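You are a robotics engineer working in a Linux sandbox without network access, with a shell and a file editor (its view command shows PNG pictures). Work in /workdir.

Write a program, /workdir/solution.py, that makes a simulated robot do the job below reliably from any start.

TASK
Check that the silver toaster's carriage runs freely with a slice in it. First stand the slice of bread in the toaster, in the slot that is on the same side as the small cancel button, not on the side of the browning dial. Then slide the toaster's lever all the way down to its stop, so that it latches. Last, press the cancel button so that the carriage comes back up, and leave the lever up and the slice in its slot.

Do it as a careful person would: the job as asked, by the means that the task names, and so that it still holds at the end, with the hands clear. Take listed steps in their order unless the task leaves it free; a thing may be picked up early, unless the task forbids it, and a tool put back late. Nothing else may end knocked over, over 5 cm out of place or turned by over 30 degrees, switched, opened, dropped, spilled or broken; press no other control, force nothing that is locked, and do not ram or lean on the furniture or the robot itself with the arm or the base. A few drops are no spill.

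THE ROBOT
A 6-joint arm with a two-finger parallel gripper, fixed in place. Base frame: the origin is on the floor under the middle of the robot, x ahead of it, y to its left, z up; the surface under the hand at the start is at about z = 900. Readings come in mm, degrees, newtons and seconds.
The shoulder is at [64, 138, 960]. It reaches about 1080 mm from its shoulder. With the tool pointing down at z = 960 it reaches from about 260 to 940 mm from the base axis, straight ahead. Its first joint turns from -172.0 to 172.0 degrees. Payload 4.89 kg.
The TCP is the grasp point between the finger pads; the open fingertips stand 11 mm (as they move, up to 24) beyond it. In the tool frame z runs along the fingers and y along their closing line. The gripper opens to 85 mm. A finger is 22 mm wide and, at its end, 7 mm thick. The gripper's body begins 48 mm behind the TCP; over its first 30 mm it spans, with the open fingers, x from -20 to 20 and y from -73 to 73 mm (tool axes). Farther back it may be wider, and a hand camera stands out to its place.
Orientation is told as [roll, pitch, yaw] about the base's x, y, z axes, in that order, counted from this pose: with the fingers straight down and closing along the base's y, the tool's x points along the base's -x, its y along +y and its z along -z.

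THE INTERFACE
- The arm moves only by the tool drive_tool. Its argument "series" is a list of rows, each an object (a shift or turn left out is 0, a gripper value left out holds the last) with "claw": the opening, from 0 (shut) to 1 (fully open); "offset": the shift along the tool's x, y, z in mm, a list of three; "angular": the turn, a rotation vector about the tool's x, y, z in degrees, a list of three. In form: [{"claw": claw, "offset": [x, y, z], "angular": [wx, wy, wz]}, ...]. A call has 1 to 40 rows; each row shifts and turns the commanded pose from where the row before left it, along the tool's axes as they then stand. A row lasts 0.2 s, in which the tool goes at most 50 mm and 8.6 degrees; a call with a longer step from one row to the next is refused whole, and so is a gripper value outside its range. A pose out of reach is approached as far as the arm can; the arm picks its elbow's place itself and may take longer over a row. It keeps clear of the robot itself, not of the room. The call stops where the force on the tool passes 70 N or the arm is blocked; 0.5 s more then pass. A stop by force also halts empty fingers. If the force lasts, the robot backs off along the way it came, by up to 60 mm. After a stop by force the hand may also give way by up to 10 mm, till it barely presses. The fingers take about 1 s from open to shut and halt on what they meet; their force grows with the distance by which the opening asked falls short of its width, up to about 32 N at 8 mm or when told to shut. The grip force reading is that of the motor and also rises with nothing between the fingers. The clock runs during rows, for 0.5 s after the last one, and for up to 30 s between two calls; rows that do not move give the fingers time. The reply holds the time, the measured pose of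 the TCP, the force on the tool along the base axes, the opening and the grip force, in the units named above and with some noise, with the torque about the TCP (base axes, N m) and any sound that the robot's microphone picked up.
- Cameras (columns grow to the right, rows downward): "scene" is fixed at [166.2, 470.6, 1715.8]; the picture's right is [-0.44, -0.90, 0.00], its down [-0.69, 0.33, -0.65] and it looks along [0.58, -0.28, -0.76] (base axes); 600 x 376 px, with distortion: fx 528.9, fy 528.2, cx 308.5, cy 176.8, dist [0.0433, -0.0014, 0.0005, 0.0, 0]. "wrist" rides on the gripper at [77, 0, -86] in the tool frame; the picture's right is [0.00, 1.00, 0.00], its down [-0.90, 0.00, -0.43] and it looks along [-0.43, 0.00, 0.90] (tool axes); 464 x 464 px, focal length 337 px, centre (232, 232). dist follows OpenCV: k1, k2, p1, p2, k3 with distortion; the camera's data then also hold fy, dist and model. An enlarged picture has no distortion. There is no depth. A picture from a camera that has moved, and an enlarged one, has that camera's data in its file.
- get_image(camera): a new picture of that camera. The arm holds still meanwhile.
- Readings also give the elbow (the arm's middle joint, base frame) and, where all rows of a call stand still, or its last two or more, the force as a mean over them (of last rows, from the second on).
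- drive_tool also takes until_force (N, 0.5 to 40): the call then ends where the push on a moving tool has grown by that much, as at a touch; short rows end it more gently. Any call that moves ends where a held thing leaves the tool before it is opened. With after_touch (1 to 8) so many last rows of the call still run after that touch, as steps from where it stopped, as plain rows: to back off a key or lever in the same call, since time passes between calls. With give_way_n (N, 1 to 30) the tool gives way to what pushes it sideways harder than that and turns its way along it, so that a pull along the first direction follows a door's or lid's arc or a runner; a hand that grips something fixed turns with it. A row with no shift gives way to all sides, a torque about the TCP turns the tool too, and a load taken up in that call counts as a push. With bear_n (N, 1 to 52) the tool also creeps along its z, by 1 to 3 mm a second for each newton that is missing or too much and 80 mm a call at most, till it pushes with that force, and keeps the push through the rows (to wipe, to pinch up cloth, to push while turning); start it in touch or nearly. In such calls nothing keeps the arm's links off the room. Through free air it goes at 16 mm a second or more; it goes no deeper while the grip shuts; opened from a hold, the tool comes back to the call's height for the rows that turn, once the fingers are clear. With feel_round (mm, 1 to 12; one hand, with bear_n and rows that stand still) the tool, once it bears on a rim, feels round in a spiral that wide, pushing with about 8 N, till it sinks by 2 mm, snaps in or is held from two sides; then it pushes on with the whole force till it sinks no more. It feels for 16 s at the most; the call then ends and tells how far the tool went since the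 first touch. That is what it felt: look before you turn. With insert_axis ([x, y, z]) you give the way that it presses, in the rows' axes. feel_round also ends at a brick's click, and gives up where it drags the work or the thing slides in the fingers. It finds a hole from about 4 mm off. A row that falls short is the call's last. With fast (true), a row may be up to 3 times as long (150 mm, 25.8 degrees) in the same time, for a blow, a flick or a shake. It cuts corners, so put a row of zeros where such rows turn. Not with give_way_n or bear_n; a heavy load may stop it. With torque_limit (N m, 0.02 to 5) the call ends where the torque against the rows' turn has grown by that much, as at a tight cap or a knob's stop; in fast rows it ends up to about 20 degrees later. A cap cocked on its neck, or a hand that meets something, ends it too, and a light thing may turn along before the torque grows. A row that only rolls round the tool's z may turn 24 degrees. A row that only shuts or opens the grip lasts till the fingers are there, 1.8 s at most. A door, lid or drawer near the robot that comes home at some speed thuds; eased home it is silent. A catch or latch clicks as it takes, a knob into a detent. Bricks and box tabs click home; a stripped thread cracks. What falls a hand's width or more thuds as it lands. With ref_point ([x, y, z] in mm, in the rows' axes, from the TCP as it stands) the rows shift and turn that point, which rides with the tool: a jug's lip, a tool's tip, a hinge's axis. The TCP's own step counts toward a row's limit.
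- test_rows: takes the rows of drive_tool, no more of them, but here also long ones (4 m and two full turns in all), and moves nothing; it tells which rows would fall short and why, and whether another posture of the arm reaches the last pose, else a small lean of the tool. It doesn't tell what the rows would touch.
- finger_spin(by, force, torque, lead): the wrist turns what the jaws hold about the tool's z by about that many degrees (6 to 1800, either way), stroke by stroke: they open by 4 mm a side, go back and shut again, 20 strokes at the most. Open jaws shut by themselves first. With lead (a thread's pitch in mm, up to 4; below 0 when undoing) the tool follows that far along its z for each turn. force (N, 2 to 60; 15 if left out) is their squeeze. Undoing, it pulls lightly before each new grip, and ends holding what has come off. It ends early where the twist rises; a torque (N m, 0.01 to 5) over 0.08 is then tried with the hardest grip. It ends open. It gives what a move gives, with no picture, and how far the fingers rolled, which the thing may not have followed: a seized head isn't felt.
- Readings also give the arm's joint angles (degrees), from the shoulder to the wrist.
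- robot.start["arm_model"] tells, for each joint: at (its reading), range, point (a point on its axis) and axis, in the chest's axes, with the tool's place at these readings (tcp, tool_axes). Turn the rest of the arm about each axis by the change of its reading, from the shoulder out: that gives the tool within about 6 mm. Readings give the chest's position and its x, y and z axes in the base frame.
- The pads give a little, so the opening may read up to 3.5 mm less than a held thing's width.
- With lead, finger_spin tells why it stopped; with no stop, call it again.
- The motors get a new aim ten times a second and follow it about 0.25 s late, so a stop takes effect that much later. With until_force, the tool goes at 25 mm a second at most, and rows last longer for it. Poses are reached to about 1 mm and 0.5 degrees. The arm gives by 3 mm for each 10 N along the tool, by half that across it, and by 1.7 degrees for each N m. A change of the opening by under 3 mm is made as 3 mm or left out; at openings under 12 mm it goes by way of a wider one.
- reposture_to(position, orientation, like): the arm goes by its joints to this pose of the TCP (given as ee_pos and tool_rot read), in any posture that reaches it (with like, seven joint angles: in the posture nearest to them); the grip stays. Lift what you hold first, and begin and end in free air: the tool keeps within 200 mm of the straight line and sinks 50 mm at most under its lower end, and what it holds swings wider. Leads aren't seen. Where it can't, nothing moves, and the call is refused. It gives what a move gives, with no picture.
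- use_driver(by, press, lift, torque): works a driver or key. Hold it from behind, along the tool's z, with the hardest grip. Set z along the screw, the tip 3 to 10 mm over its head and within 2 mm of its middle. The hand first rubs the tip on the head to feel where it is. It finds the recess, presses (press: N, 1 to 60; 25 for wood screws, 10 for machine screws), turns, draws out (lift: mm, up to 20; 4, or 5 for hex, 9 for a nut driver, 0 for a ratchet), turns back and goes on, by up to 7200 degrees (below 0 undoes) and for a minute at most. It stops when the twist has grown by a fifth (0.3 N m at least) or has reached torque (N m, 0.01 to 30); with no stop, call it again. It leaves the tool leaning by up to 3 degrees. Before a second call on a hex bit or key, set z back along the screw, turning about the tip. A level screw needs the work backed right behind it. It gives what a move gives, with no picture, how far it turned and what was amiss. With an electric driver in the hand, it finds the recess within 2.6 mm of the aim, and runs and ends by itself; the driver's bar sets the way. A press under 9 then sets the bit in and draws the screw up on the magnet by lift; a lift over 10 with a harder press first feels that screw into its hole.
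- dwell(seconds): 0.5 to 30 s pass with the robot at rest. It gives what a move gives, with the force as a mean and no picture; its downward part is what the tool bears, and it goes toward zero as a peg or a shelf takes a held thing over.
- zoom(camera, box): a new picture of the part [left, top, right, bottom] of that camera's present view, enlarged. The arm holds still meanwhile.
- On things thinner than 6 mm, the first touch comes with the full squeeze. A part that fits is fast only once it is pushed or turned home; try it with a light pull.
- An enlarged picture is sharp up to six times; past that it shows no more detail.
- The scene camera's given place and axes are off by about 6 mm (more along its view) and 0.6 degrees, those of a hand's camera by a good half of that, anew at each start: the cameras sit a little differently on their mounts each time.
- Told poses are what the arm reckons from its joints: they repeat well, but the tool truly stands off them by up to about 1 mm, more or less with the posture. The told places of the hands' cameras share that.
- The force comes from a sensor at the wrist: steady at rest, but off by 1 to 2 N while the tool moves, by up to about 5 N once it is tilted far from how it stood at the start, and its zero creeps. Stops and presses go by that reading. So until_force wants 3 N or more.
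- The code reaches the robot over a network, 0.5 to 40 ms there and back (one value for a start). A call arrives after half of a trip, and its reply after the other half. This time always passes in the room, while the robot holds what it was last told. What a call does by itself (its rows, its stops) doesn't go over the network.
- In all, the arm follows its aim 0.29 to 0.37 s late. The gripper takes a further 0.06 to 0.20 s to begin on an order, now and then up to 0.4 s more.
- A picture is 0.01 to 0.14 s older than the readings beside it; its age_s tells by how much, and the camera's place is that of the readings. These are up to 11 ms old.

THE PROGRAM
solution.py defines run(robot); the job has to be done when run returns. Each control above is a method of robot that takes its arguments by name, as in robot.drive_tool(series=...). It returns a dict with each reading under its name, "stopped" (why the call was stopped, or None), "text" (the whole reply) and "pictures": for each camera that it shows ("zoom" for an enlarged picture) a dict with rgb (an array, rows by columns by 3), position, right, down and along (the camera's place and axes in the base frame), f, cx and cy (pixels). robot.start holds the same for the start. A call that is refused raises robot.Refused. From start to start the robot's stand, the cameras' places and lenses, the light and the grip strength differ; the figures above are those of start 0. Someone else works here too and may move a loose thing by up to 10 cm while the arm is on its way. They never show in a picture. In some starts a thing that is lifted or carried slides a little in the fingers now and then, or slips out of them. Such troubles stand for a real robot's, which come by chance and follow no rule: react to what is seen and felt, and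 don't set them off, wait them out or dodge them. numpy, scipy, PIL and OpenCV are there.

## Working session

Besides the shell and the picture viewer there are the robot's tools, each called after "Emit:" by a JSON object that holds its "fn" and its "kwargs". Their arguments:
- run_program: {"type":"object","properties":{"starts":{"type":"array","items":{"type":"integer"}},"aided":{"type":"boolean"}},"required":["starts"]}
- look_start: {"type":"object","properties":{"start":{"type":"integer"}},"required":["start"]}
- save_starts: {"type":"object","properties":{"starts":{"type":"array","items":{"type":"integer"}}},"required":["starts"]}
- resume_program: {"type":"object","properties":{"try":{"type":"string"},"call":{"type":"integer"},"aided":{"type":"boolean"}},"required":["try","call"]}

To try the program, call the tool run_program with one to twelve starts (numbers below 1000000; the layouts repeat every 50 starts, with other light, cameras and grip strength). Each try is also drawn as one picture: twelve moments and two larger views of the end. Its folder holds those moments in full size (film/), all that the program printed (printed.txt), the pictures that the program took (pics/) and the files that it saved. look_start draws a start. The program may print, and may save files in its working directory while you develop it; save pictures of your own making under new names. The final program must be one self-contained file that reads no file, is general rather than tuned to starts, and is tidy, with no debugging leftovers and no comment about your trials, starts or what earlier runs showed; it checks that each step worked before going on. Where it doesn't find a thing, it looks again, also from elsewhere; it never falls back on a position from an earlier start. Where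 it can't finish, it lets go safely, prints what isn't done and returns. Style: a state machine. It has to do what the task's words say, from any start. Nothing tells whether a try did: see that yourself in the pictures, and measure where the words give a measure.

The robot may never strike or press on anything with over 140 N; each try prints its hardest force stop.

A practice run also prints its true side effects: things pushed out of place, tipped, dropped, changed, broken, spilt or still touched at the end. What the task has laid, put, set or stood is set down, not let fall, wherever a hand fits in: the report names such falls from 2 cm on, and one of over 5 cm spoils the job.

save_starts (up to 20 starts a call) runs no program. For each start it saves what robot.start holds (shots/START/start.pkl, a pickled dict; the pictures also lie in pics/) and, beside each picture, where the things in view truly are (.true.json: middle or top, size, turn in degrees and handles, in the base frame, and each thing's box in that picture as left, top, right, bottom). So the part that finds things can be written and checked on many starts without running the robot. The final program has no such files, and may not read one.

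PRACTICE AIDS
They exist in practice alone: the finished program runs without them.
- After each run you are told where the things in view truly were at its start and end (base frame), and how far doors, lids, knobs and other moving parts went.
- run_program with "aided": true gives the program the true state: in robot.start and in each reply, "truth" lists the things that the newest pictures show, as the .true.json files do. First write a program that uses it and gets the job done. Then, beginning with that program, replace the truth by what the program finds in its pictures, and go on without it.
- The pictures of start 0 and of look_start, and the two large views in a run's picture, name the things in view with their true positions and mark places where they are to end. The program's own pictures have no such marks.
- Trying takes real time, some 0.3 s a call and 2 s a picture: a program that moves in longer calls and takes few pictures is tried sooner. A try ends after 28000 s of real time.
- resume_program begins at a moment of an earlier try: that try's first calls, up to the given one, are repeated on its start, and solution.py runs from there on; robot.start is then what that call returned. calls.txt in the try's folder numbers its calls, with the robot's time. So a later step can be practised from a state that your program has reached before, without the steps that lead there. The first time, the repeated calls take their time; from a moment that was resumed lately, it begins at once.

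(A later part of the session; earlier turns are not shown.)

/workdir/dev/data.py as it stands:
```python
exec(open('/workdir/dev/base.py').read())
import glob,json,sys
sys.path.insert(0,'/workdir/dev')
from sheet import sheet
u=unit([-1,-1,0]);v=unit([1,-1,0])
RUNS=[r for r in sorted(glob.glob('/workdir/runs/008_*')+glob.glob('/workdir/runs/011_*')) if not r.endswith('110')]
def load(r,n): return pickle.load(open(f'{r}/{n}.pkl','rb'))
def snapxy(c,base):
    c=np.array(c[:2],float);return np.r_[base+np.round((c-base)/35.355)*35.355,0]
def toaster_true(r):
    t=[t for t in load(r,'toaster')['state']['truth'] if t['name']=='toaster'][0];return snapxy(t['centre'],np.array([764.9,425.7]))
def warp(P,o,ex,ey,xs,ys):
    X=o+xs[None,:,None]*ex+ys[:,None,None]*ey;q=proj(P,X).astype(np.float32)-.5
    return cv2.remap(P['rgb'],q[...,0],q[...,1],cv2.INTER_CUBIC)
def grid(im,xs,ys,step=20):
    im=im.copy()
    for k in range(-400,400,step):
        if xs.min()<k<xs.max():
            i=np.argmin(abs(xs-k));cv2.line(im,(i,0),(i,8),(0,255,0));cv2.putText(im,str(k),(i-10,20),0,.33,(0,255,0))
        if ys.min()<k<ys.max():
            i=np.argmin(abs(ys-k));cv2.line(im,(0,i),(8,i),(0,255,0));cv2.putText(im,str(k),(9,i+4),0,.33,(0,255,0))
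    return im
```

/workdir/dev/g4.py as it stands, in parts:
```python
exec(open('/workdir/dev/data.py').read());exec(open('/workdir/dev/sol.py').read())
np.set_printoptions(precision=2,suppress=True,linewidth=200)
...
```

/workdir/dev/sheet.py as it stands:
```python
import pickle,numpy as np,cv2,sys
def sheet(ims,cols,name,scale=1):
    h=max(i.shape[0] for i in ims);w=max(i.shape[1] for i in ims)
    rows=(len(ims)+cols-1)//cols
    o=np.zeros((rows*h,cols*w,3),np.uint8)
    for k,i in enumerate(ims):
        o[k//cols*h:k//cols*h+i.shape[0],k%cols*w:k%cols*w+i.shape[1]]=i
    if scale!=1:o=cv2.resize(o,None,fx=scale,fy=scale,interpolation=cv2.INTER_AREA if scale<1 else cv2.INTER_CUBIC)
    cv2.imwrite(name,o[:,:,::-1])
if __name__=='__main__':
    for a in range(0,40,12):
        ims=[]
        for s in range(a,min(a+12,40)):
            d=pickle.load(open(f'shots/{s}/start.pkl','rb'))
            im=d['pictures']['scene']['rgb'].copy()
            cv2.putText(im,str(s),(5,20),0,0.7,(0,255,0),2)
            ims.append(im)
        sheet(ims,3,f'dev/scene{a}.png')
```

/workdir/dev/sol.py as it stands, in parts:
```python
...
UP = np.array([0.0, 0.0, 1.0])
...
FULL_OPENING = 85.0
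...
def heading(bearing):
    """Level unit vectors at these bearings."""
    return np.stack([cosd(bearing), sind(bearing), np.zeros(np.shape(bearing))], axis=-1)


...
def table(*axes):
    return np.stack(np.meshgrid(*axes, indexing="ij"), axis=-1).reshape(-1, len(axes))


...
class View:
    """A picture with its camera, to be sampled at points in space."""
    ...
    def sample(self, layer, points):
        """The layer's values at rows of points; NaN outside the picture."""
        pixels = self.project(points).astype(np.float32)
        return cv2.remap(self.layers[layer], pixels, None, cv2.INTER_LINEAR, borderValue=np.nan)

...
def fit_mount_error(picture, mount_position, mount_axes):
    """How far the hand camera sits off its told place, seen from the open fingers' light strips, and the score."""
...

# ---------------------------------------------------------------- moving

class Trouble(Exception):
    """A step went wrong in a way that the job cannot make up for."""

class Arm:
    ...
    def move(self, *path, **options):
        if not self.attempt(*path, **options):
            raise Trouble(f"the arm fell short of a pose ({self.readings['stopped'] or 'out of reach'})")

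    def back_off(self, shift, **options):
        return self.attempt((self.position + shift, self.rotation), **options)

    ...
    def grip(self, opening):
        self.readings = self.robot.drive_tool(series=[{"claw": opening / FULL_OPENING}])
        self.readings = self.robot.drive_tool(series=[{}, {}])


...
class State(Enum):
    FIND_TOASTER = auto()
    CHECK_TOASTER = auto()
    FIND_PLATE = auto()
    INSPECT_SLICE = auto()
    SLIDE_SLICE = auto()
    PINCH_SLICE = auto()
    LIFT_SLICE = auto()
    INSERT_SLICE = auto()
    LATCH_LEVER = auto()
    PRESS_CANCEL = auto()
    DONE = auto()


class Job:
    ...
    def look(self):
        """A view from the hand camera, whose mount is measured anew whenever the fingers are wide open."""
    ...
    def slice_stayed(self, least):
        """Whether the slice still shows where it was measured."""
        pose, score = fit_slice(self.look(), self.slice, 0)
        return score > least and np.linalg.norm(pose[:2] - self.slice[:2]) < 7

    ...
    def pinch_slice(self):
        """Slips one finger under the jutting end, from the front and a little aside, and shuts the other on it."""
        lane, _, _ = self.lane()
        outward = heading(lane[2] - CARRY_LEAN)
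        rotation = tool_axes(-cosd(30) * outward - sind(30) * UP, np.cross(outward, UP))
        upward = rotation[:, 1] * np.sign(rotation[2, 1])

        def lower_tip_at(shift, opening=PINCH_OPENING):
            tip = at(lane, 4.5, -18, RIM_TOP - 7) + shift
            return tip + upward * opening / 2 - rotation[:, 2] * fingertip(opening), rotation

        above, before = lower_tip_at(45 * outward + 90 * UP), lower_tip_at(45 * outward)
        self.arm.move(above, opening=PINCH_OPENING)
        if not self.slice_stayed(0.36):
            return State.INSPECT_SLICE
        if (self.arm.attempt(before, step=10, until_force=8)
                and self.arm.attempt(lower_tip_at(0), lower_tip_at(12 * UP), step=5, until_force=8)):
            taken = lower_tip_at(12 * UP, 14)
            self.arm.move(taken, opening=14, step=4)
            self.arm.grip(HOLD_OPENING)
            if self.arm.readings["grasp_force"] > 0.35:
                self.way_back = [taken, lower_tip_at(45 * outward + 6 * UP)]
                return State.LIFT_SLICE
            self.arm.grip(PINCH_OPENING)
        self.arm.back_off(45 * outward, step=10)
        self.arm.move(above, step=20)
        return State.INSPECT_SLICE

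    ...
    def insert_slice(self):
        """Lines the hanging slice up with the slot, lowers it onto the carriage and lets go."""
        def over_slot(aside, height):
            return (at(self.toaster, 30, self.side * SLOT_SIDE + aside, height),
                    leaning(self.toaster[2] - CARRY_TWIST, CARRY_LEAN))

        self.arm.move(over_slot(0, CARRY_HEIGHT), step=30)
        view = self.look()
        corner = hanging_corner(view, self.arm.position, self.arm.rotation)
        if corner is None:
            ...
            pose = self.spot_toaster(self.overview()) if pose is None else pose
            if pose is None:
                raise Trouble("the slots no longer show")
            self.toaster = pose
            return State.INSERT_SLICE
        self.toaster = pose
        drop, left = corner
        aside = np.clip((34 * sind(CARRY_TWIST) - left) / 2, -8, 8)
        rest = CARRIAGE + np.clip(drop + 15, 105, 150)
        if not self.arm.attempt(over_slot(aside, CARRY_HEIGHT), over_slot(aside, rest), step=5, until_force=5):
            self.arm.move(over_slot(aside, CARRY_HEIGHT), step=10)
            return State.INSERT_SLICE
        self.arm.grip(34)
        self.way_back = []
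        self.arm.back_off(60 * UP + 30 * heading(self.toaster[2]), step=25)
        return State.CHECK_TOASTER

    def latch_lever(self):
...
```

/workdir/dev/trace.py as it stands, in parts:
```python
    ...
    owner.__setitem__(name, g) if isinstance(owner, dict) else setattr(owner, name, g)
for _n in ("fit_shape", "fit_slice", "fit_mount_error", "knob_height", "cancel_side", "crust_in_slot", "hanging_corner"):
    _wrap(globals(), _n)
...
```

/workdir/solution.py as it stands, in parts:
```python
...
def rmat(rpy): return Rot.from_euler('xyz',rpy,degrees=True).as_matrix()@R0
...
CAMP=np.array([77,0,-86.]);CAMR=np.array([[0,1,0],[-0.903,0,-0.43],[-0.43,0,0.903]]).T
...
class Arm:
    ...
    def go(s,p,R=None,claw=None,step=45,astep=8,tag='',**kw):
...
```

View /workdir/dev/v.png

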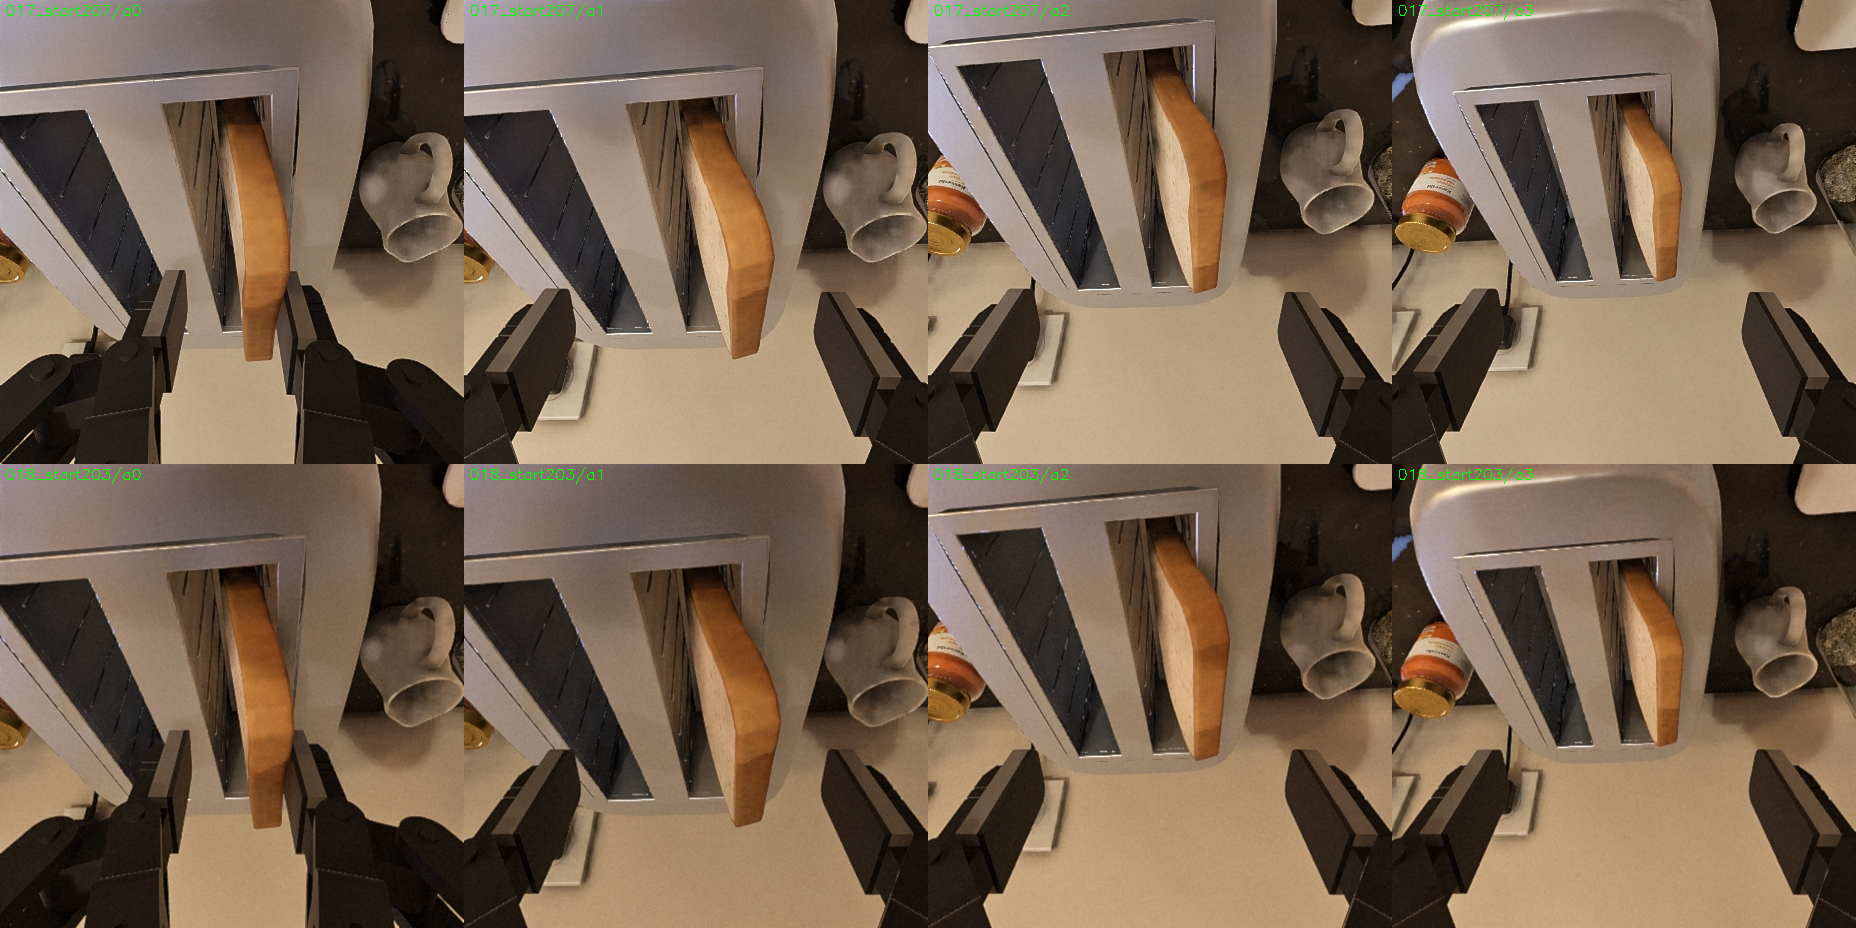

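```bash
cd /workdir; python3 - <<'E'
s=open('dev/sol.py').read()
def rep(a,b,n=1):
    global s
    assert s.count(a)==1,a
    s=s.replace(a,b)
rep('''

# ---------------------------------------------------------------- moving
''','''

def clinging_side(view, position, rotation):
    """The sign of the tool's y at the wide open finger that has crust right beside its pad, or 0."""
    usual = np.median(view.layers["crust"])
    for side in (-1, 1):
        beside = table(np.arange(15, 36, 4), side * np.arange(33, 41), np.arange(5, 41, 5))
        if np.mean(view.sample("crust", (position + beside @ rotation.T)[None]) > usual + 0.4) > 0.4:
            return side
    return 0


# ---------------------------------------------------------------- moving
''')
rep('''    INSERT_SLICE = auto()
''','''    INSERT_SLICE = auto()
    RELEASE_SLICE = auto()
''')
rep('lowers it onto the carriage and lets go.','and lowers it onto the carriage.')
rep('"""Lines the hanging slice up with the slot, and lowers','"""Lines the hanging slice up with the slot and lowers')
rep('np.clip(drop + 15, 105, 150)','np.clip(drop + 10, 105, 150)')
rep('''        self.arm.grip(34)
        self.way_back = []
        self.arm.back_off(60 * UP + 30 * heading(self.toaster[2]), step=25)
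        return State.CHECK_TOASTER
''','''        return State.RELEASE_SLICE

    def release_slice(self):
        """Opens wide, so that the slot strips the soft slice off the pads, and sees that it stays behind."""
        low, rotation = self.arm.position, self.arm.rotation
        self.arm.grip(FULL_OPENING)
        self.way_back = []
        self.arm.back_off(25 * UP, step=10)
        side = clinging_side(self.look(), self.arm.position, self.arm.rotation)
        if side:
            self.arm.move((low, rotation), (low + 15 * side * rotation[:, 1], rotation), step=5)
            return State.RELEASE_SLICE
        self.arm.back_off(35 * UP + 30 * heading(self.toaster[2]), step=25)
        return State.CHECK_TOASTER
''')
rep('slice_stayed(0.36)','slice_stayed(0.33)')
open('dev/sol.py','w').write(s)
t=open('dev/trace.py').read().replace('"hanging_corner"):','"hanging_corner", "clinging_side"):');open('dev/trace.py','w').write(t)
E
cat dev/sol.py dev/trace.py > solution.py
cat > dev/g5.py <<'E'
exec(open('/workdir/dev/data.py').read());exec(open('/workdir/dev/sol.py').read())
MOUNT=(CAMP,np.array([[0,1,0],[-0.9028,0,-0.43],[-0.43,0,0.9028]]))
for r,ns in(('017_start207',('a1','a2','a3')),('018_start203',('a1','a2','a3')),('014_start207',('p12',))):
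    for n in ns:
        P=load('runs/'+r,n);m,_=fit_mount_error(P,*MOUNT);print(r,n,clinging_side(View(P,m),np.array(P['state0']['ee_pos']),rmat(P['state0']['tool_rot'])))
E
python3 dev/g5.py
```

```text
017_start207 a1 0
017_start207 a2 0
017_start207 a3 0
018_start203 a1 0
018_start203 a2 0
018_start203 a3 0
014_start207 p12 0
```

Emit:
{"fn": "run_program", "kwargs": {"starts": [212,213,214,215,216,217,218,219,220,221,222,223]}}

```text
start 212: the program ran to its end; ended at 85 s after 57 calls; force stops 0; side effects: none; picture: runs/019_start212/film.png
truly, at the start (base frame, mm): slice of bread middle [820.0, 112.0, 913.0]; toaster lever middle [708.0, 369.0, 1026.0], slid to -0.0 (shut 0.0, open 76.0); toaster cancel button middle [612.0, 315.0, 938.0], slid to -0.0 (shut 0.0, open 2.0); kitchen scale tare button middle [434.0, 385.0, 919.0], slid to -0.0 (shut 0.0, open 2.0); kitchen scale middle [456.0, 484.0, 909.0], turned -45.0 degrees
truly, at the end (base frame, mm): slice of bread middle [709.0, 393.0, 1096.0]; toaster lever middle [708.0, 369.0, 1026.0], slid to -0.0 (shut 0.0, open 76.0); toaster cancel button middle [612.0, 315.0, 938.0], slid to -0.0 (shut 0.0, open 2.0); toaster browning dial middle [652.0, 270.0, 938.0], turned to 100.0 degrees (shut 0.0, open 250.0); toaster middle [730.0, 390.0, 995.0], turned -45.0 degrees; kitchen scale tare button middle [434.0, 385.0, 919.0], slid to -0.0 (shut 0.0, open 2.0); kitchen scale middle [456.0, 484.0, 909.0], turned -45.0 degrees; side plate middle [820.0, 113.0, 910.0], turned -45.0 degrees
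truly, parts that move: toaster lever slides from 0 (shut) to 76 (open) mm: -0 at the start, -0 to 75.7 on the way, -0 at the end; toaster cancel button slides from 0 (shut) to 2 (open) mm: -0 at the start, -0 to 1.7 on the way, -0 at the end; kitchen scale tare button slides from 0 (shut) to 2 (open) mm: -0 at the start, -0 to -0 on the way, -0 at the end; toaster browning dial turns from 0 (shut) to 250 (open) degrees: 100 at the start, 100 to 100 on the way, 100 at the end; kettle lid turns from 0 (shut) to 82 (open) degrees: -0 at the start, -0 to -0 on the way, -0 at the end; kettle switch turns from 0 (shut) to 14 (open) degrees: 0 at the start, 0 to 0 on the way, 0 at the end; top wide drawer slides from 0 (shut) to 360 (open) mm: 0 at the start, 0 to 0 on the way, 0 at the end
Done: the slice stands in the cancel-side slot; the lever latched and came back up on cancel.
finT cheT finP insS sliS insS pinS lifS insS relS cheT latL cheT preC cheT

start 213: the program ran to its end; ended at 86 s after 57 calls; force stops 0; side effects: none; picture: runs/019_start213/film.png
truly, at the start (base frame, mm): slice of bread middle [890.0, 183.0, 913.0]; toaster lever middle [778.0, 439.0, 1026.0], slid to -0.0 (shut 0.0, open 76.0); toaster cancel button middle [682.0, 386.0, 938.0], slid to -0.0 (shut 0.0, open 2.0)
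truly, at the end (base frame, mm): slice of bread middle [764.0, 473.0, 1074.0]; toaster lever middle [778.0, 439.0, 1026.0], slid to -0.0 (shut 0.0, open 76.0); toaster cancel button middle [682.0, 386.0, 938.0], slid to -0.0 (shut 0.0, open 2.0); toaster browning dial middle [722.0, 341.0, 938.0], turned to 100.0 degrees (shut 0.0, open 250.0); toaster middle [800.0, 461.0, 995.0], turned -45.0 degrees; kitchen scale tare button middle [505.0, 455.0, 919.0], slid to -0.0 (shut 0.0, open 2.0); kitchen scale middle [527.0, 555.0, 909.0], turned -45.0 degrees; side plate middle [891.0, 184.0, 910.0], turned -45.0 degrees
truly, parts that move: toaster lever slides from 0 (shut) to 76 (open) mm: -0 at the start, -0 to 76 on the way, -0 at the end; toaster cancel button slides from 0 (shut) to 2 (open) mm: -0 at the start, -0 to 1.6 on the way, -0 at the end; toaster browning dial turns from 0 (shut) to 250 (open) degrees: 100 at the start, 100 to 100 on the way, 100 at the end; kitchen scale tare button slides from 0 (shut) to 2 (open) mm: -0 at the start, -0 to -0 on the way, -0 at the end; kettle lid turns from 0 (shut) to 82 (open) degrees: -0 at the start, -0 to -0 on the way, -0 at the end; kettle switch turns from 0 (shut) to 14 (open) degrees: 0 at the start, 0 to 0 on the way, 0 at the end
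Done: the slice stands in the cancel-side slot; the lever latched and came back up on cancel.
finT cheT finP insS sliS insS pinS lifS insS relS cheT latL cheT preC cheT

start 214: the program ran to its end; ended at 83 s after 57 calls; force stops 0; side effects: none; picture: runs/019_start214/film.png
truly, at the start (base frame, mm): slice of bread middle [855.0, 148.0, 913.0]; toaster lever middle [743.0, 404.0, 1026.0], slid to -0.0 (shut 0.0, open 76.0); toaster cancel button middle [647.0, 350.0, 938.0], slid to -0.0 (shut 0.0, open 2.0); kitchen scale tare button middle [469.0, 420.0, 919.0], slid to -0.0 (shut 0.0, open 2.0); kitchen scale middle [491.0, 520.0, 909.0], turned -45.0 degrees
truly, at the end (base frame, mm): slice of bread middle [732.0, 440.0, 1074.0]; toaster lever middle [743.0, 404.0, 1026.0], slid to -0.0 (shut 0.0, open 76.0); toaster cancel button middle [647.0, 350.0, 938.0], slid to -0.0 (shut 0.0, open 2.0); toaster browning dial middle [687.0, 305.0, 938.0], turned to 100.0 degrees (shut 0.0, open 250.0); toaster middle [765.0, 426.0, 995.0], turned -45.0 degrees; kitchen scale tare button middle [469.0, 420.0, 919.0], slid to -0.0 (shut 0.0, open 2.0); kitchen scale middle [491.0, 520.0, 909.0], turned -45.0 degrees; side plate middle [856.0, 149.0, 910.0], turned -45.0 degrees
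truly, parts that move: toaster lever slides from 0 (shut) to 76 (open) mm: -0 at the start, -0 to 75.7 on the way, -0 at the end; toaster cancel button slides from 0 (shut) to 2 (open) mm: -0 at the start, -0 to 1.7 on the way, -0 at the end; kitchen scale tare button slides from 0 (shut) to 2 (open) mm: -0 at the start, -0 to -0 on the way, -0 at the end; toaster browning dial turns from 0 (shut) to 250 (open) degrees: 100 at the start, 100 to 100 on the way, 100 at the end; kettle lid turns from 0 (shut) to 82 (open) degrees: -0 at the start, -0 to -0 on the way, -0 at the end; kettle switch turns from 0 (shut) to 14 (open) degrees: 0 at the start, 0 to 0 on the way, 0 at the end
Done: the slice stands in the cancel-side slot; the lever latched and came back up on cancel.
finT cheT finP insS sliS insS pinS lifS insS relS cheT latL cheT preC cheT

start 215: the program ran to its end; ended at 85 s after 57 calls; force stops 0; side effects: none; picture: runs/019_start215/film.png
truly, at the start (base frame, mm): slice of bread middle [820.0, 183.0, 913.0]; toaster lever middle [708.0, 439.0, 1026.0], slid to -0.0 (shut 0.0, open 76.0); toaster cancel button middle [612.0, 386.0, 938.0], slid to -0.0 (shut 0.0, open 2.0)
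truly, at the end (base frame, mm): slice of bread middle [696.0, 472.0, 1073.0]; toaster lever middle [708.0, 439.0, 1026.0], slid to -0.0 (shut 0.0, open 76.0); toaster cancel button middle [612.0, 386.0, 938.0], slid to -0.0 (shut 0.0, open 2.0); toaster browning dial middle [652.0, 341.0, 938.0], turned to 100.0 degrees (shut 0.0, open 250.0); toaster middle [730.0, 461.0, 995.0], turned -45.0 degrees; kitchen scale tare button middle [434.0, 455.0, 919.0], slid to -0.0 (shut 0.0, open 2.0); side plate middle [820.0, 184.0, 910.0], turned -45.0 degrees; kitchen scale middle [456.0, 555.0, 909.0], turned -45.0 degrees
truly, parts that move: toaster lever slides from 0 (shut) to 76 (open) mm: -0 at the start, -0 to 75.7 on the way, -0 at the end; toaster cancel button slides from 0 (shut) to 2 (open) mm: -0 at the start, -0 to 1.7 on the way, -0 at the end; toaster browning dial turns from 0 (shut) to 250 (open) degrees: 100 at the start, 100 to 100 on the way, 100 at the end; kitchen scale tare button slides from 0 (shut) to 2 (open) mm: -0 at the start, -0 to -0 on the way, -0 at the end; kettle lid turns from 0 (shut) to 82 (open) degrees: -0 at the start, -0 to -0 on the way, -0 at the end; kettle switch turns from 0 (shut) to 14 (open) degrees: 0 at the start, 0 to 0 on the way, 0 at the end
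Done: the slice stands in the cancel-side slot; the lever latched and came back up on cancel.
finT cheT finP insS sliS insS pinS lifS insS relS cheT latL cheT preC cheT

start 216: the program ran to its end; ended at 151 s after 88 calls; force stops 0; side effects: toaster lever was not taken as far as it goes; picture: runs/019_start216/film.png
truly, at the start (base frame, mm): slice of bread middle [890.0, 112.0, 913.0]; toaster lever middle [778.0, 369.0, 1026.0], slid to -0.0 (shut 0.0, open 76.0); toaster cancel button middle [682.0, 315.0, 938.0], slid to -0.0 (shut 0.0, open 2.0); kitchen scale tare button middle [505.0, 385.0, 919.0], slid to -0.0 (shut 0.0, open 2.0)
truly, at the end (base frame, mm): slice of bread middle [845.0, 63.0, 921.0]; toaster lever middle [778.0, 369.0, 1026.0], slid to -0.0 (shut 0.0, open 76.0); toaster cancel button middle [682.0, 315.0, 938.0], slid to -0.0 (shut 0.0, open 2.0); side plate middle [891.0, 113.0, 910.0], turned -45.0 degrees; kettle lid middle [1157.0, 117.0, 1115.0], turned to -0.0 degrees (shut 0.0, open 82.0); yellow mug middle [1001.0, -63.0, 948.0], turned 155.0 degrees; toaster browning dial middle [722.0, 270.0, 938.0], turned to 100.0 degrees (shut 0.0, open 250.0); lid middle [1039.0, 318.0, 999.0], turned -45.0 degrees; kettle switch middle [1125.0, 12.0, 938.0], turned to 0.0 degrees (shut 0.0, open 14.0); toaster middle [800.0, 390.0, 995.0], turned -45.0 degrees; kettle middle [1176.0, 97.0, 1014.0], turned -45.0 degrees; orange marmalade jar middle [1039.0, 318.0, 951.0], turned -45.0 degrees
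truly, parts that move: toaster lever slides from 0 (shut) to 76 (open) mm: -0 at the start, -0 to -0 on the way, -0 at the end; toaster cancel button slides from 0 (shut) to 2 (open) mm: -0 at the start, -0 to -0 on the way, -0 at the end; kitchen scale tare button slides from 0 (shut) to 2 (open) mm: -0 at the start, -0 to -0 on the way, -0 at the end; toaster browning dial turns from 0 (shut) to 250 (open) degrees: 100 at the start, 100 to 100 on the way, 100 at the end; kettle lid turns from 0 (shut) to 82 (open) degrees: -0 at the start, -0 to -0 on the way, -0 at the end; kettle switch turns from 0 (shut) to 14 (open) degrees: 0 at the start, 0 to 0 on the way, 0 at the end
Stopped: too many attempts at PINCH_SLICE. Not done: standing the slice in its slot; latching the lever; releasing the lever with the cancel button.
finT cheT finP insS sliS insS pinS insS pinS insS pinS insS pinS insS sliS insS

start 217: the program ran to its end; ended at 85 s after 57 calls; force stops 0; side effects: none; picture: runs/019_start217/film.png
truly, at the start (base frame, mm): slice of bread middle [820.0, 112.0, 913.0]; toaster lever middle [708.0, 369.0, 1026.0], slid to -0.0 (shut 0.0, open 76.0); toaster cancel button middle [612.0, 315.0, 938.0], slid to -0.0 (shut 0.0, open 2.0)
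truly, at the end (base frame, mm): slice of bread middle [695.0, 402.0, 1074.0]; toaster lever middle [708.0, 369.0, 1026.0], slid to -0.0 (shut 0.0, open 76.0); toaster cancel button middle [612.0, 315.0, 938.0], slid to -0.0 (shut 0.0, open 2.0); toaster browning dial middle [652.0, 270.0, 938.0], turned to 100.0 degrees (shut 0.0, open 250.0); toaster middle [730.0, 390.0, 995.0], turned -45.0 degrees; kitchen scale tare button middle [434.0, 385.0, 919.0], slid to -0.0 (shut 0.0, open 2.0); kitchen scale middle [456.0, 484.0, 909.0], turned -45.0 degrees; side plate middle [820.0, 113.0, 910.0], turned -45.0 degrees
truly, parts that move: toaster lever slides from 0 (shut) to 76 (open) mm: -0 at the start, -0 to 75.8 on the way, -0 at the end; toaster cancel button slides from 0 (shut) to 2 (open) mm: -0 at the start, -0 to 1.7 on the way, -0 at the end; toaster browning dial turns from 0 (shut) to 250 (open) degrees: 100 at the start, 100 to 100 on the way, 100 at the end; kitchen scale tare button slides from 0 (shut) to 2 (open) mm: -0 at the start, -0 to -0 on the way, -0 at the end; kettle lid turns from 0 (shut) to 82 (open) degrees: -0 at the start, -0 to -0 on the way, -0 at the end; kettle switch turns from 0 (shut) to 14 (open) degrees: 0 at the start, 0 to 0 on the way, 0 at the end
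Done: the slice stands in the cancel-side slot; the lever latched and came back up on cancel.
finT cheT finP insS sliS insS pinS lifS insS relS cheT latL cheT preC cheT

start 218: the program ran to its end; ended at 85 s after 57 calls; force stops 0; side effects: none; picture: runs/019_start218/film.png
truly, at the start (base frame, mm): slice of bread middle [890.0, 183.0, 913.0]; toaster lever middle [778.0, 439.0, 1026.0], slid to -0.0 (shut 0.0, open 76.0)
truly, at the end (base frame, mm): slice of bread middle [764.0, 474.0, 1074.0]; toaster lever middle [778.0, 439.0, 1026.0], slid to -0.0 (shut 0.0, open 76.0); toaster cancel button middle [682.0, 386.0, 938.0], slid to -0.0 (shut 0.0, open 2.0); toaster browning dial middle [722.0, 341.0, 938.0], turned to 100.0 degrees (shut 0.0, open 250.0); toaster middle [800.0, 461.0, 995.0], turned -45.0 degrees; kitchen scale tare button middle [505.0, 455.0, 919.0], slid to -0.0 (shut 0.0, open 2.0); kitchen scale middle [527.0, 555.0, 909.0], turned -45.0 degrees; side plate middle [891.0, 184.0, 910.0], turned -45.0 degrees
truly, parts that move: toaster lever slides from 0 (shut) to 76 (open) mm: -0 at the start, -0 to 75.8 on the way, -0 at the end; toaster browning dial turns from 0 (shut) to 250 (open) degrees: 100 at the start, 100 to 100 on the way, 100 at the end; kitchen scale tare button slides from 0 (shut) to 2 (open) mm: -0 at the start, -0 to -0 on the way, -0 at the end; toaster cancel button slides from 0 (shut) to 2 (open) mm: -0 at the start, -0 to 1.6 on the way, -0 at the end; kettle lid turns from 0 (shut) to 82 (open) degrees: -0 at the start, -0 to -0 on the way, -0 at the end; kettle switch turns from 0 (shut) to 14 (open) degrees: 0 at the start, 0 to 0 on the way, 0 at the end
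Done: the slice stands in the cancel-side slot; the lever latched and came back up on cancel.
finT cheT finP insS sliS insS pinS lifS insS relS cheT latL cheT preC cheT

start 219: the program ran to its end; ended at 84 s after 57 calls; force stops 0; side effects: none; picture: runs/019_start219/film.png
truly, at the start (base frame, mm): slice of bread middle [855.0, 148.0, 913.0]; toaster lever middle [743.0, 404.0, 1026.0], slid to -0.0 (shut 0.0, open 76.0); toaster cancel button middle [647.0, 350.0, 938.0], slid to -0.0 (shut 0.0, open 2.0)
truly, at the end (base frame, mm): slice of bread middle [732.0, 438.0, 1073.0]; toaster lever middle [743.0, 404.0, 1026.0], slid to -0.0 (shut 0.0, open 76.0); toaster cancel button middle [647.0, 350.0, 938.0], slid to -0.0 (shut 0.0, open 2.0); toaster browning dial middle [687.0, 305.0, 938.0], turned to 100.0 degrees (shut 0.0, open 250.0); toaster middle [765.0, 426.0, 995.0], turned -45.0 degrees; kitchen scale tare button middle [470.0, 420.0, 919.0], slid to -0.0 (shut 0.0, open 2.0); side plate middle [856.0, 148.0, 910.0], turned -45.0 degrees; kitchen scale middle [491.0, 520.0, 909.0], turned -45.0 degrees
truly, parts that move: toaster lever slides from 0 (shut) to 76 (open) mm: -0 at the start, -0 to 75.7 on the way, -0 at the end; toaster cancel button slides from 0 (shut) to 2 (open) mm: -0 at the start, -0 to 1.7 on the way, -0 at the end; toaster browning dial turns from 0 (shut) to 250 (open) degrees: 100 at the start, 100 to 100 on the way, 100 at the end; kitchen scale tare button slides from 0 (shut) to 2 (open) mm: -0 at the start, -0 to -0 on the way, -0 at the end; kettle lid turns from 0 (shut) to 82 (open) degrees: -0 at the start, -0 to -0 on the way, -0 at the end; kettle switch turns from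 0 (shut) to 14 (open) degrees: 0 at the start, 0 to 0 on the way, 0 at the end; top wide drawer slides from 0 (shut) to 360 (open) mm: 0 at the start, 0 to 0 on the way, 0 at the end
Done: the slice stands in the cancel-side slot; the lever latched and came back up on cancel.
finT cheT finP insS sliS insS pinS lifS insS relS cheT latL cheT preC cheT

start 220: the program ran to its end; ended at 83 s after 57 calls; force stops 0; side effects: none; picture: runs/019_start220/film.png
truly, at the start (base frame, mm): slice of bread middle [820.0, 183.0, 913.0]; toaster lever middle [708.0, 439.0, 1026.0], slid to -0.0 (shut 0.0, open 76.0); toaster cancel button middle [612.0, 386.0, 938.0], slid to -0.0 (shut 0.0, open 2.0); toaster browning dial middle [652.0, 341.0, 938.0], turned to 100.0 degrees (shut 0.0, open 250.0)
truly, at the end (base frame, mm): slice of bread middle [697.0, 476.0, 1074.0]; toaster lever middle [708.0, 439.0, 1026.0], slid to -0.0 (shut 0.0, open 76.0); toaster cancel button middle [612.0, 386.0, 938.0], slid to -0.0 (shut 0.0, open 2.0); toaster browning dial middle [652.0, 341.0, 938.0], turned to 100.0 degrees (shut 0.0, open 250.0); toaster middle [730.0, 461.0, 995.0], turned -45.0 degrees; kitchen scale tare button middle [434.0, 455.0, 919.0], slid to -0.0 (shut 0.0, open 2.0); kitchen scale middle [456.0, 555.0, 909.0], turned -45.0 degrees; side plate middle [820.0, 184.0, 910.0], turned -45.0 degrees
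truly, parts that move: toaster lever slides from 0 (shut) to 76 (open) mm: -0 at the start, -0 to 75.7 on the way, -0 at the end; toaster cancel button slides from 0 (shut) to 2 (open) mm: -0 at the start, -0 to 1.7 on the way, -0 at the end; toaster browning dial turns from 0 (shut) to 250 (open) degrees: 100 at the start, 100 to 100 on the way, 100 at the end; kitchen scale tare button slides from 0 (shut) to 2 (open) mm: -0 at the start, -0 to -0 on the way, -0 at the end; kettle lid turns from 0 (shut) to 82 (open) degrees: -0 at the start, -0 to -0 on the way, -0 at the end; kettle switch turns from 0 (shut) to 14 (open) degrees: 0 at the start, 0 to 0 on the way, 0 at the end
Done: the slice stands in the cancel-side slot; the lever latched and came back up on cancel.
finT cheT finP insS sliS insS pinS lifS insS relS cheT latL cheT preC cheT

start 221: the program ran to its end; ended at 92 s after 62 calls; force stops 0; side effects: none; picture: runs/019_start221/film.png
truly, at the start (base frame, mm): slice of bread middle [890.0, 112.0, 913.0]; toaster lever middle [778.0, 369.0, 1026.0], slid to -0.0 (shut 0.0, open 76.0); toaster cancel button middle [682.0, 315.0, 938.0], slid to -0.0 (shut 0.0, open 2.0); kitchen scale tare button middle [505.0, 385.0, 919.0], slid to -0.0 (shut 0.0, open 2.0); kitchen scale middle [527.0, 484.0, 909.0], turned -45.0 degrees
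truly, at the end (base frame, mm): slice of bread middle [767.0, 405.0, 1074.0]; toaster lever middle [778.0, 369.0, 1026.0], slid to -0.0 (shut 0.0, open 76.0); toaster cancel button middle [682.0, 315.0, 938.0], slid to -0.0 (shut 0.0, open 2.0); toaster browning dial middle [722.0, 270.0, 938.0], turned to 100.0 degrees (shut 0.0, open 250.0); toaster middle [800.0, 390.0, 995.0], turned -45.0 degrees; kitchen scale tare button middle [505.0, 385.0, 919.0], slid to -0.0 (shut 0.0, open 2.0); kitchen scale middle [527.0, 484.0, 909.0], turned -45.0 degrees; side plate middle [891.0, 113.0, 910.0], turned -45.0 degrees
truly, parts that move: toaster lever slides from 0 (shut) to 76 (open) mm: -0 at the start, -0 to 75.7 on the way, -0 at the end; toaster cancel button slides from 0 (shut) to 2 (open) mm: -0 at the start, -0 to 1.6 on the way, -0 at the end; kitchen scale tare button slides from 0 (shut) to 2 (open) mm: -0 at the start, -0 to -0 on the way, -0 at the end; toaster browning dial turns from 0 (shut) to 250 (open) degrees: 100 at the start, 100 to 100 on the way, 100 at the end; kettle lid turns from 0 (shut) to 82 (open) degrees: -0 at the start, -0 to -0 on the way, -0 at the end; kettle switch turns from 0 (shut) to 14 (open) degrees: 0 at the start, 0 to 0 on the way, 0 at the end
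Done: the slice stands in the cancel-side slot; the lever latched and came back up on cancel.
finT cheT finP insS sliS insS pinS insS pinS lifS insS relS cheT latL cheT preC cheT

start 222: the program ran to its end; ended at 82 s after 57 calls; force stops 0; side effects: none; picture: runs/019_start222/film.png
truly, at the start (base frame, mm): slice of bread middle [820.0, 112.0, 913.0]; toaster lever middle [708.0, 368.0, 1026.0], slid to -0.0 (shut 0.0, open 76.0); toaster cancel button middle [612.0, 315.0, 938.0], slid to -0.0 (shut 0.0, open 2.0)
truly, at the end (base frame, mm): slice of bread middle [696.0, 402.0, 1074.0]; toaster lever middle [708.0, 368.0, 1026.0], slid to -0.0 (shut 0.0, open 76.0); toaster cancel button middle [612.0, 315.0, 938.0], slid to -0.0 (shut 0.0, open 2.0); toaster browning dial middle [652.0, 270.0, 938.0], turned to 100.0 degrees (shut 0.0, open 250.0); toaster middle [730.0, 390.0, 995.0], turned -45.0 degrees; kitchen scale tare button middle [434.0, 385.0, 919.0], slid to -0.0 (shut 0.0, open 2.0); kitchen scale middle [456.0, 484.0, 909.0], turned -45.0 degrees; side plate middle [820.0, 113.0, 910.0], turned -45.0 degrees
truly, parts that move: toaster lever slides from 0 (shut) to 76 (open) mm: -0 at the start, -0 to 75.7 on the way, -0 at the end; toaster cancel button slides from 0 (shut) to 2 (open) mm: -0 at the start, -0 to 1.6 on the way, -0 at the end; toaster browning dial turns from 0 (shut) to 250 (open) degrees: 100 at the start, 100 to 100 on the way, 100 at the end; kitchen scale tare button slides from 0 (shut) to 2 (open) mm: -0 at the start, -0 to -0 on the way, -0 at the end; kettle lid turns from 0 (shut) to 82 (open) degrees: -0 at the start, -0 to -0 on the way, -0 at the end; kettle switch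 turns from 0 (shut) to 14 (open) degrees: 0 at the start, 0 to 0 on the way, 0 at the end
Done: the slice stands in the cancel-side slot; the lever latched and came back up on cancel.
finT cheT finP insS sliS insS pinS lifS insS relS cheT latL cheT preC cheT

start 223: the program ran to its end; ended at 74 s after 37 calls; force stops 0; side effects: toaster lever was not taken as far as it goes; picture: runs/019_start223/film.png
truly, at the start (base frame, mm): slice of bread middle [890.0, 183.0, 913.0]; toaster lever middle [778.0, 439.0, 1026.0], slid to -0.0 (shut 0.0, open 76.0); toaster cancel button middle [682.0, 386.0, 938.0], slid to -0.0 (shut 0.0, open 2.0); kitchen scale tare button middle [505.0, 455.0, 919.0], slid to -0.0 (shut 0.0, open 2.0); toaster browning dial middle [722.0, 341.0, 938.0], turned to 100.0 degrees (shut 0.0, open 250.0)
truly, at the end (base frame, mm): slice of bread middle [788.0, 119.0, 917.0]; toaster lever middle [778.0, 439.0, 1026.0], slid to -0.0 (shut 0.0, open 76.0); side plate middle [891.0, 184.0, 910.0], turned -45.0 degrees; toaster browning dial middle [722.0, 341.0, 938.0], turned to 100.0 degrees (shut 0.0, open 250.0); yellow mug middle [1001.0, 8.0, 948.0], turned 155.0 degrees; toaster middle [800.0, 461.0, 995.0], turned -45.0 degrees
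truly, parts that move: toaster lever slides from 0 (shut) to 76 (open) mm: -0 at the start, -0 to -0 on the way, -0 at the end; toaster cancel button slides from 0 (shut) to 2 (open) mm: -0 at the start, -0 to -0 on the way, -0 at the end; kitchen scale tare button slides from 0 (shut) to 2 (open) mm: -0 at the start, -0 to -0 on the way, -0 at the end; toaster browning dial turns from 0 (shut) to 250 (open) degrees: 100 at the start, 100 to 100 on the way, 100 at the end; kettle lid turns from 0 (shut) to 82 (open) degrees: -0 at the start, -0 to -0 on the way, -0 at the end; kettle switch turns from 0 (shut) to 14 (open) degrees: 0 at the start, 0 to 0 on the way, 0 at the end
Stopped: the arm fell short of a pose (stopped in row 12: the held thing left the tool; the commanded pose is now the measured one). Not done: standing the slice in its slot; latching the lever; releasing the lever with the cancel button.
finT cheT finP insS sliS insS pinS lifS
```

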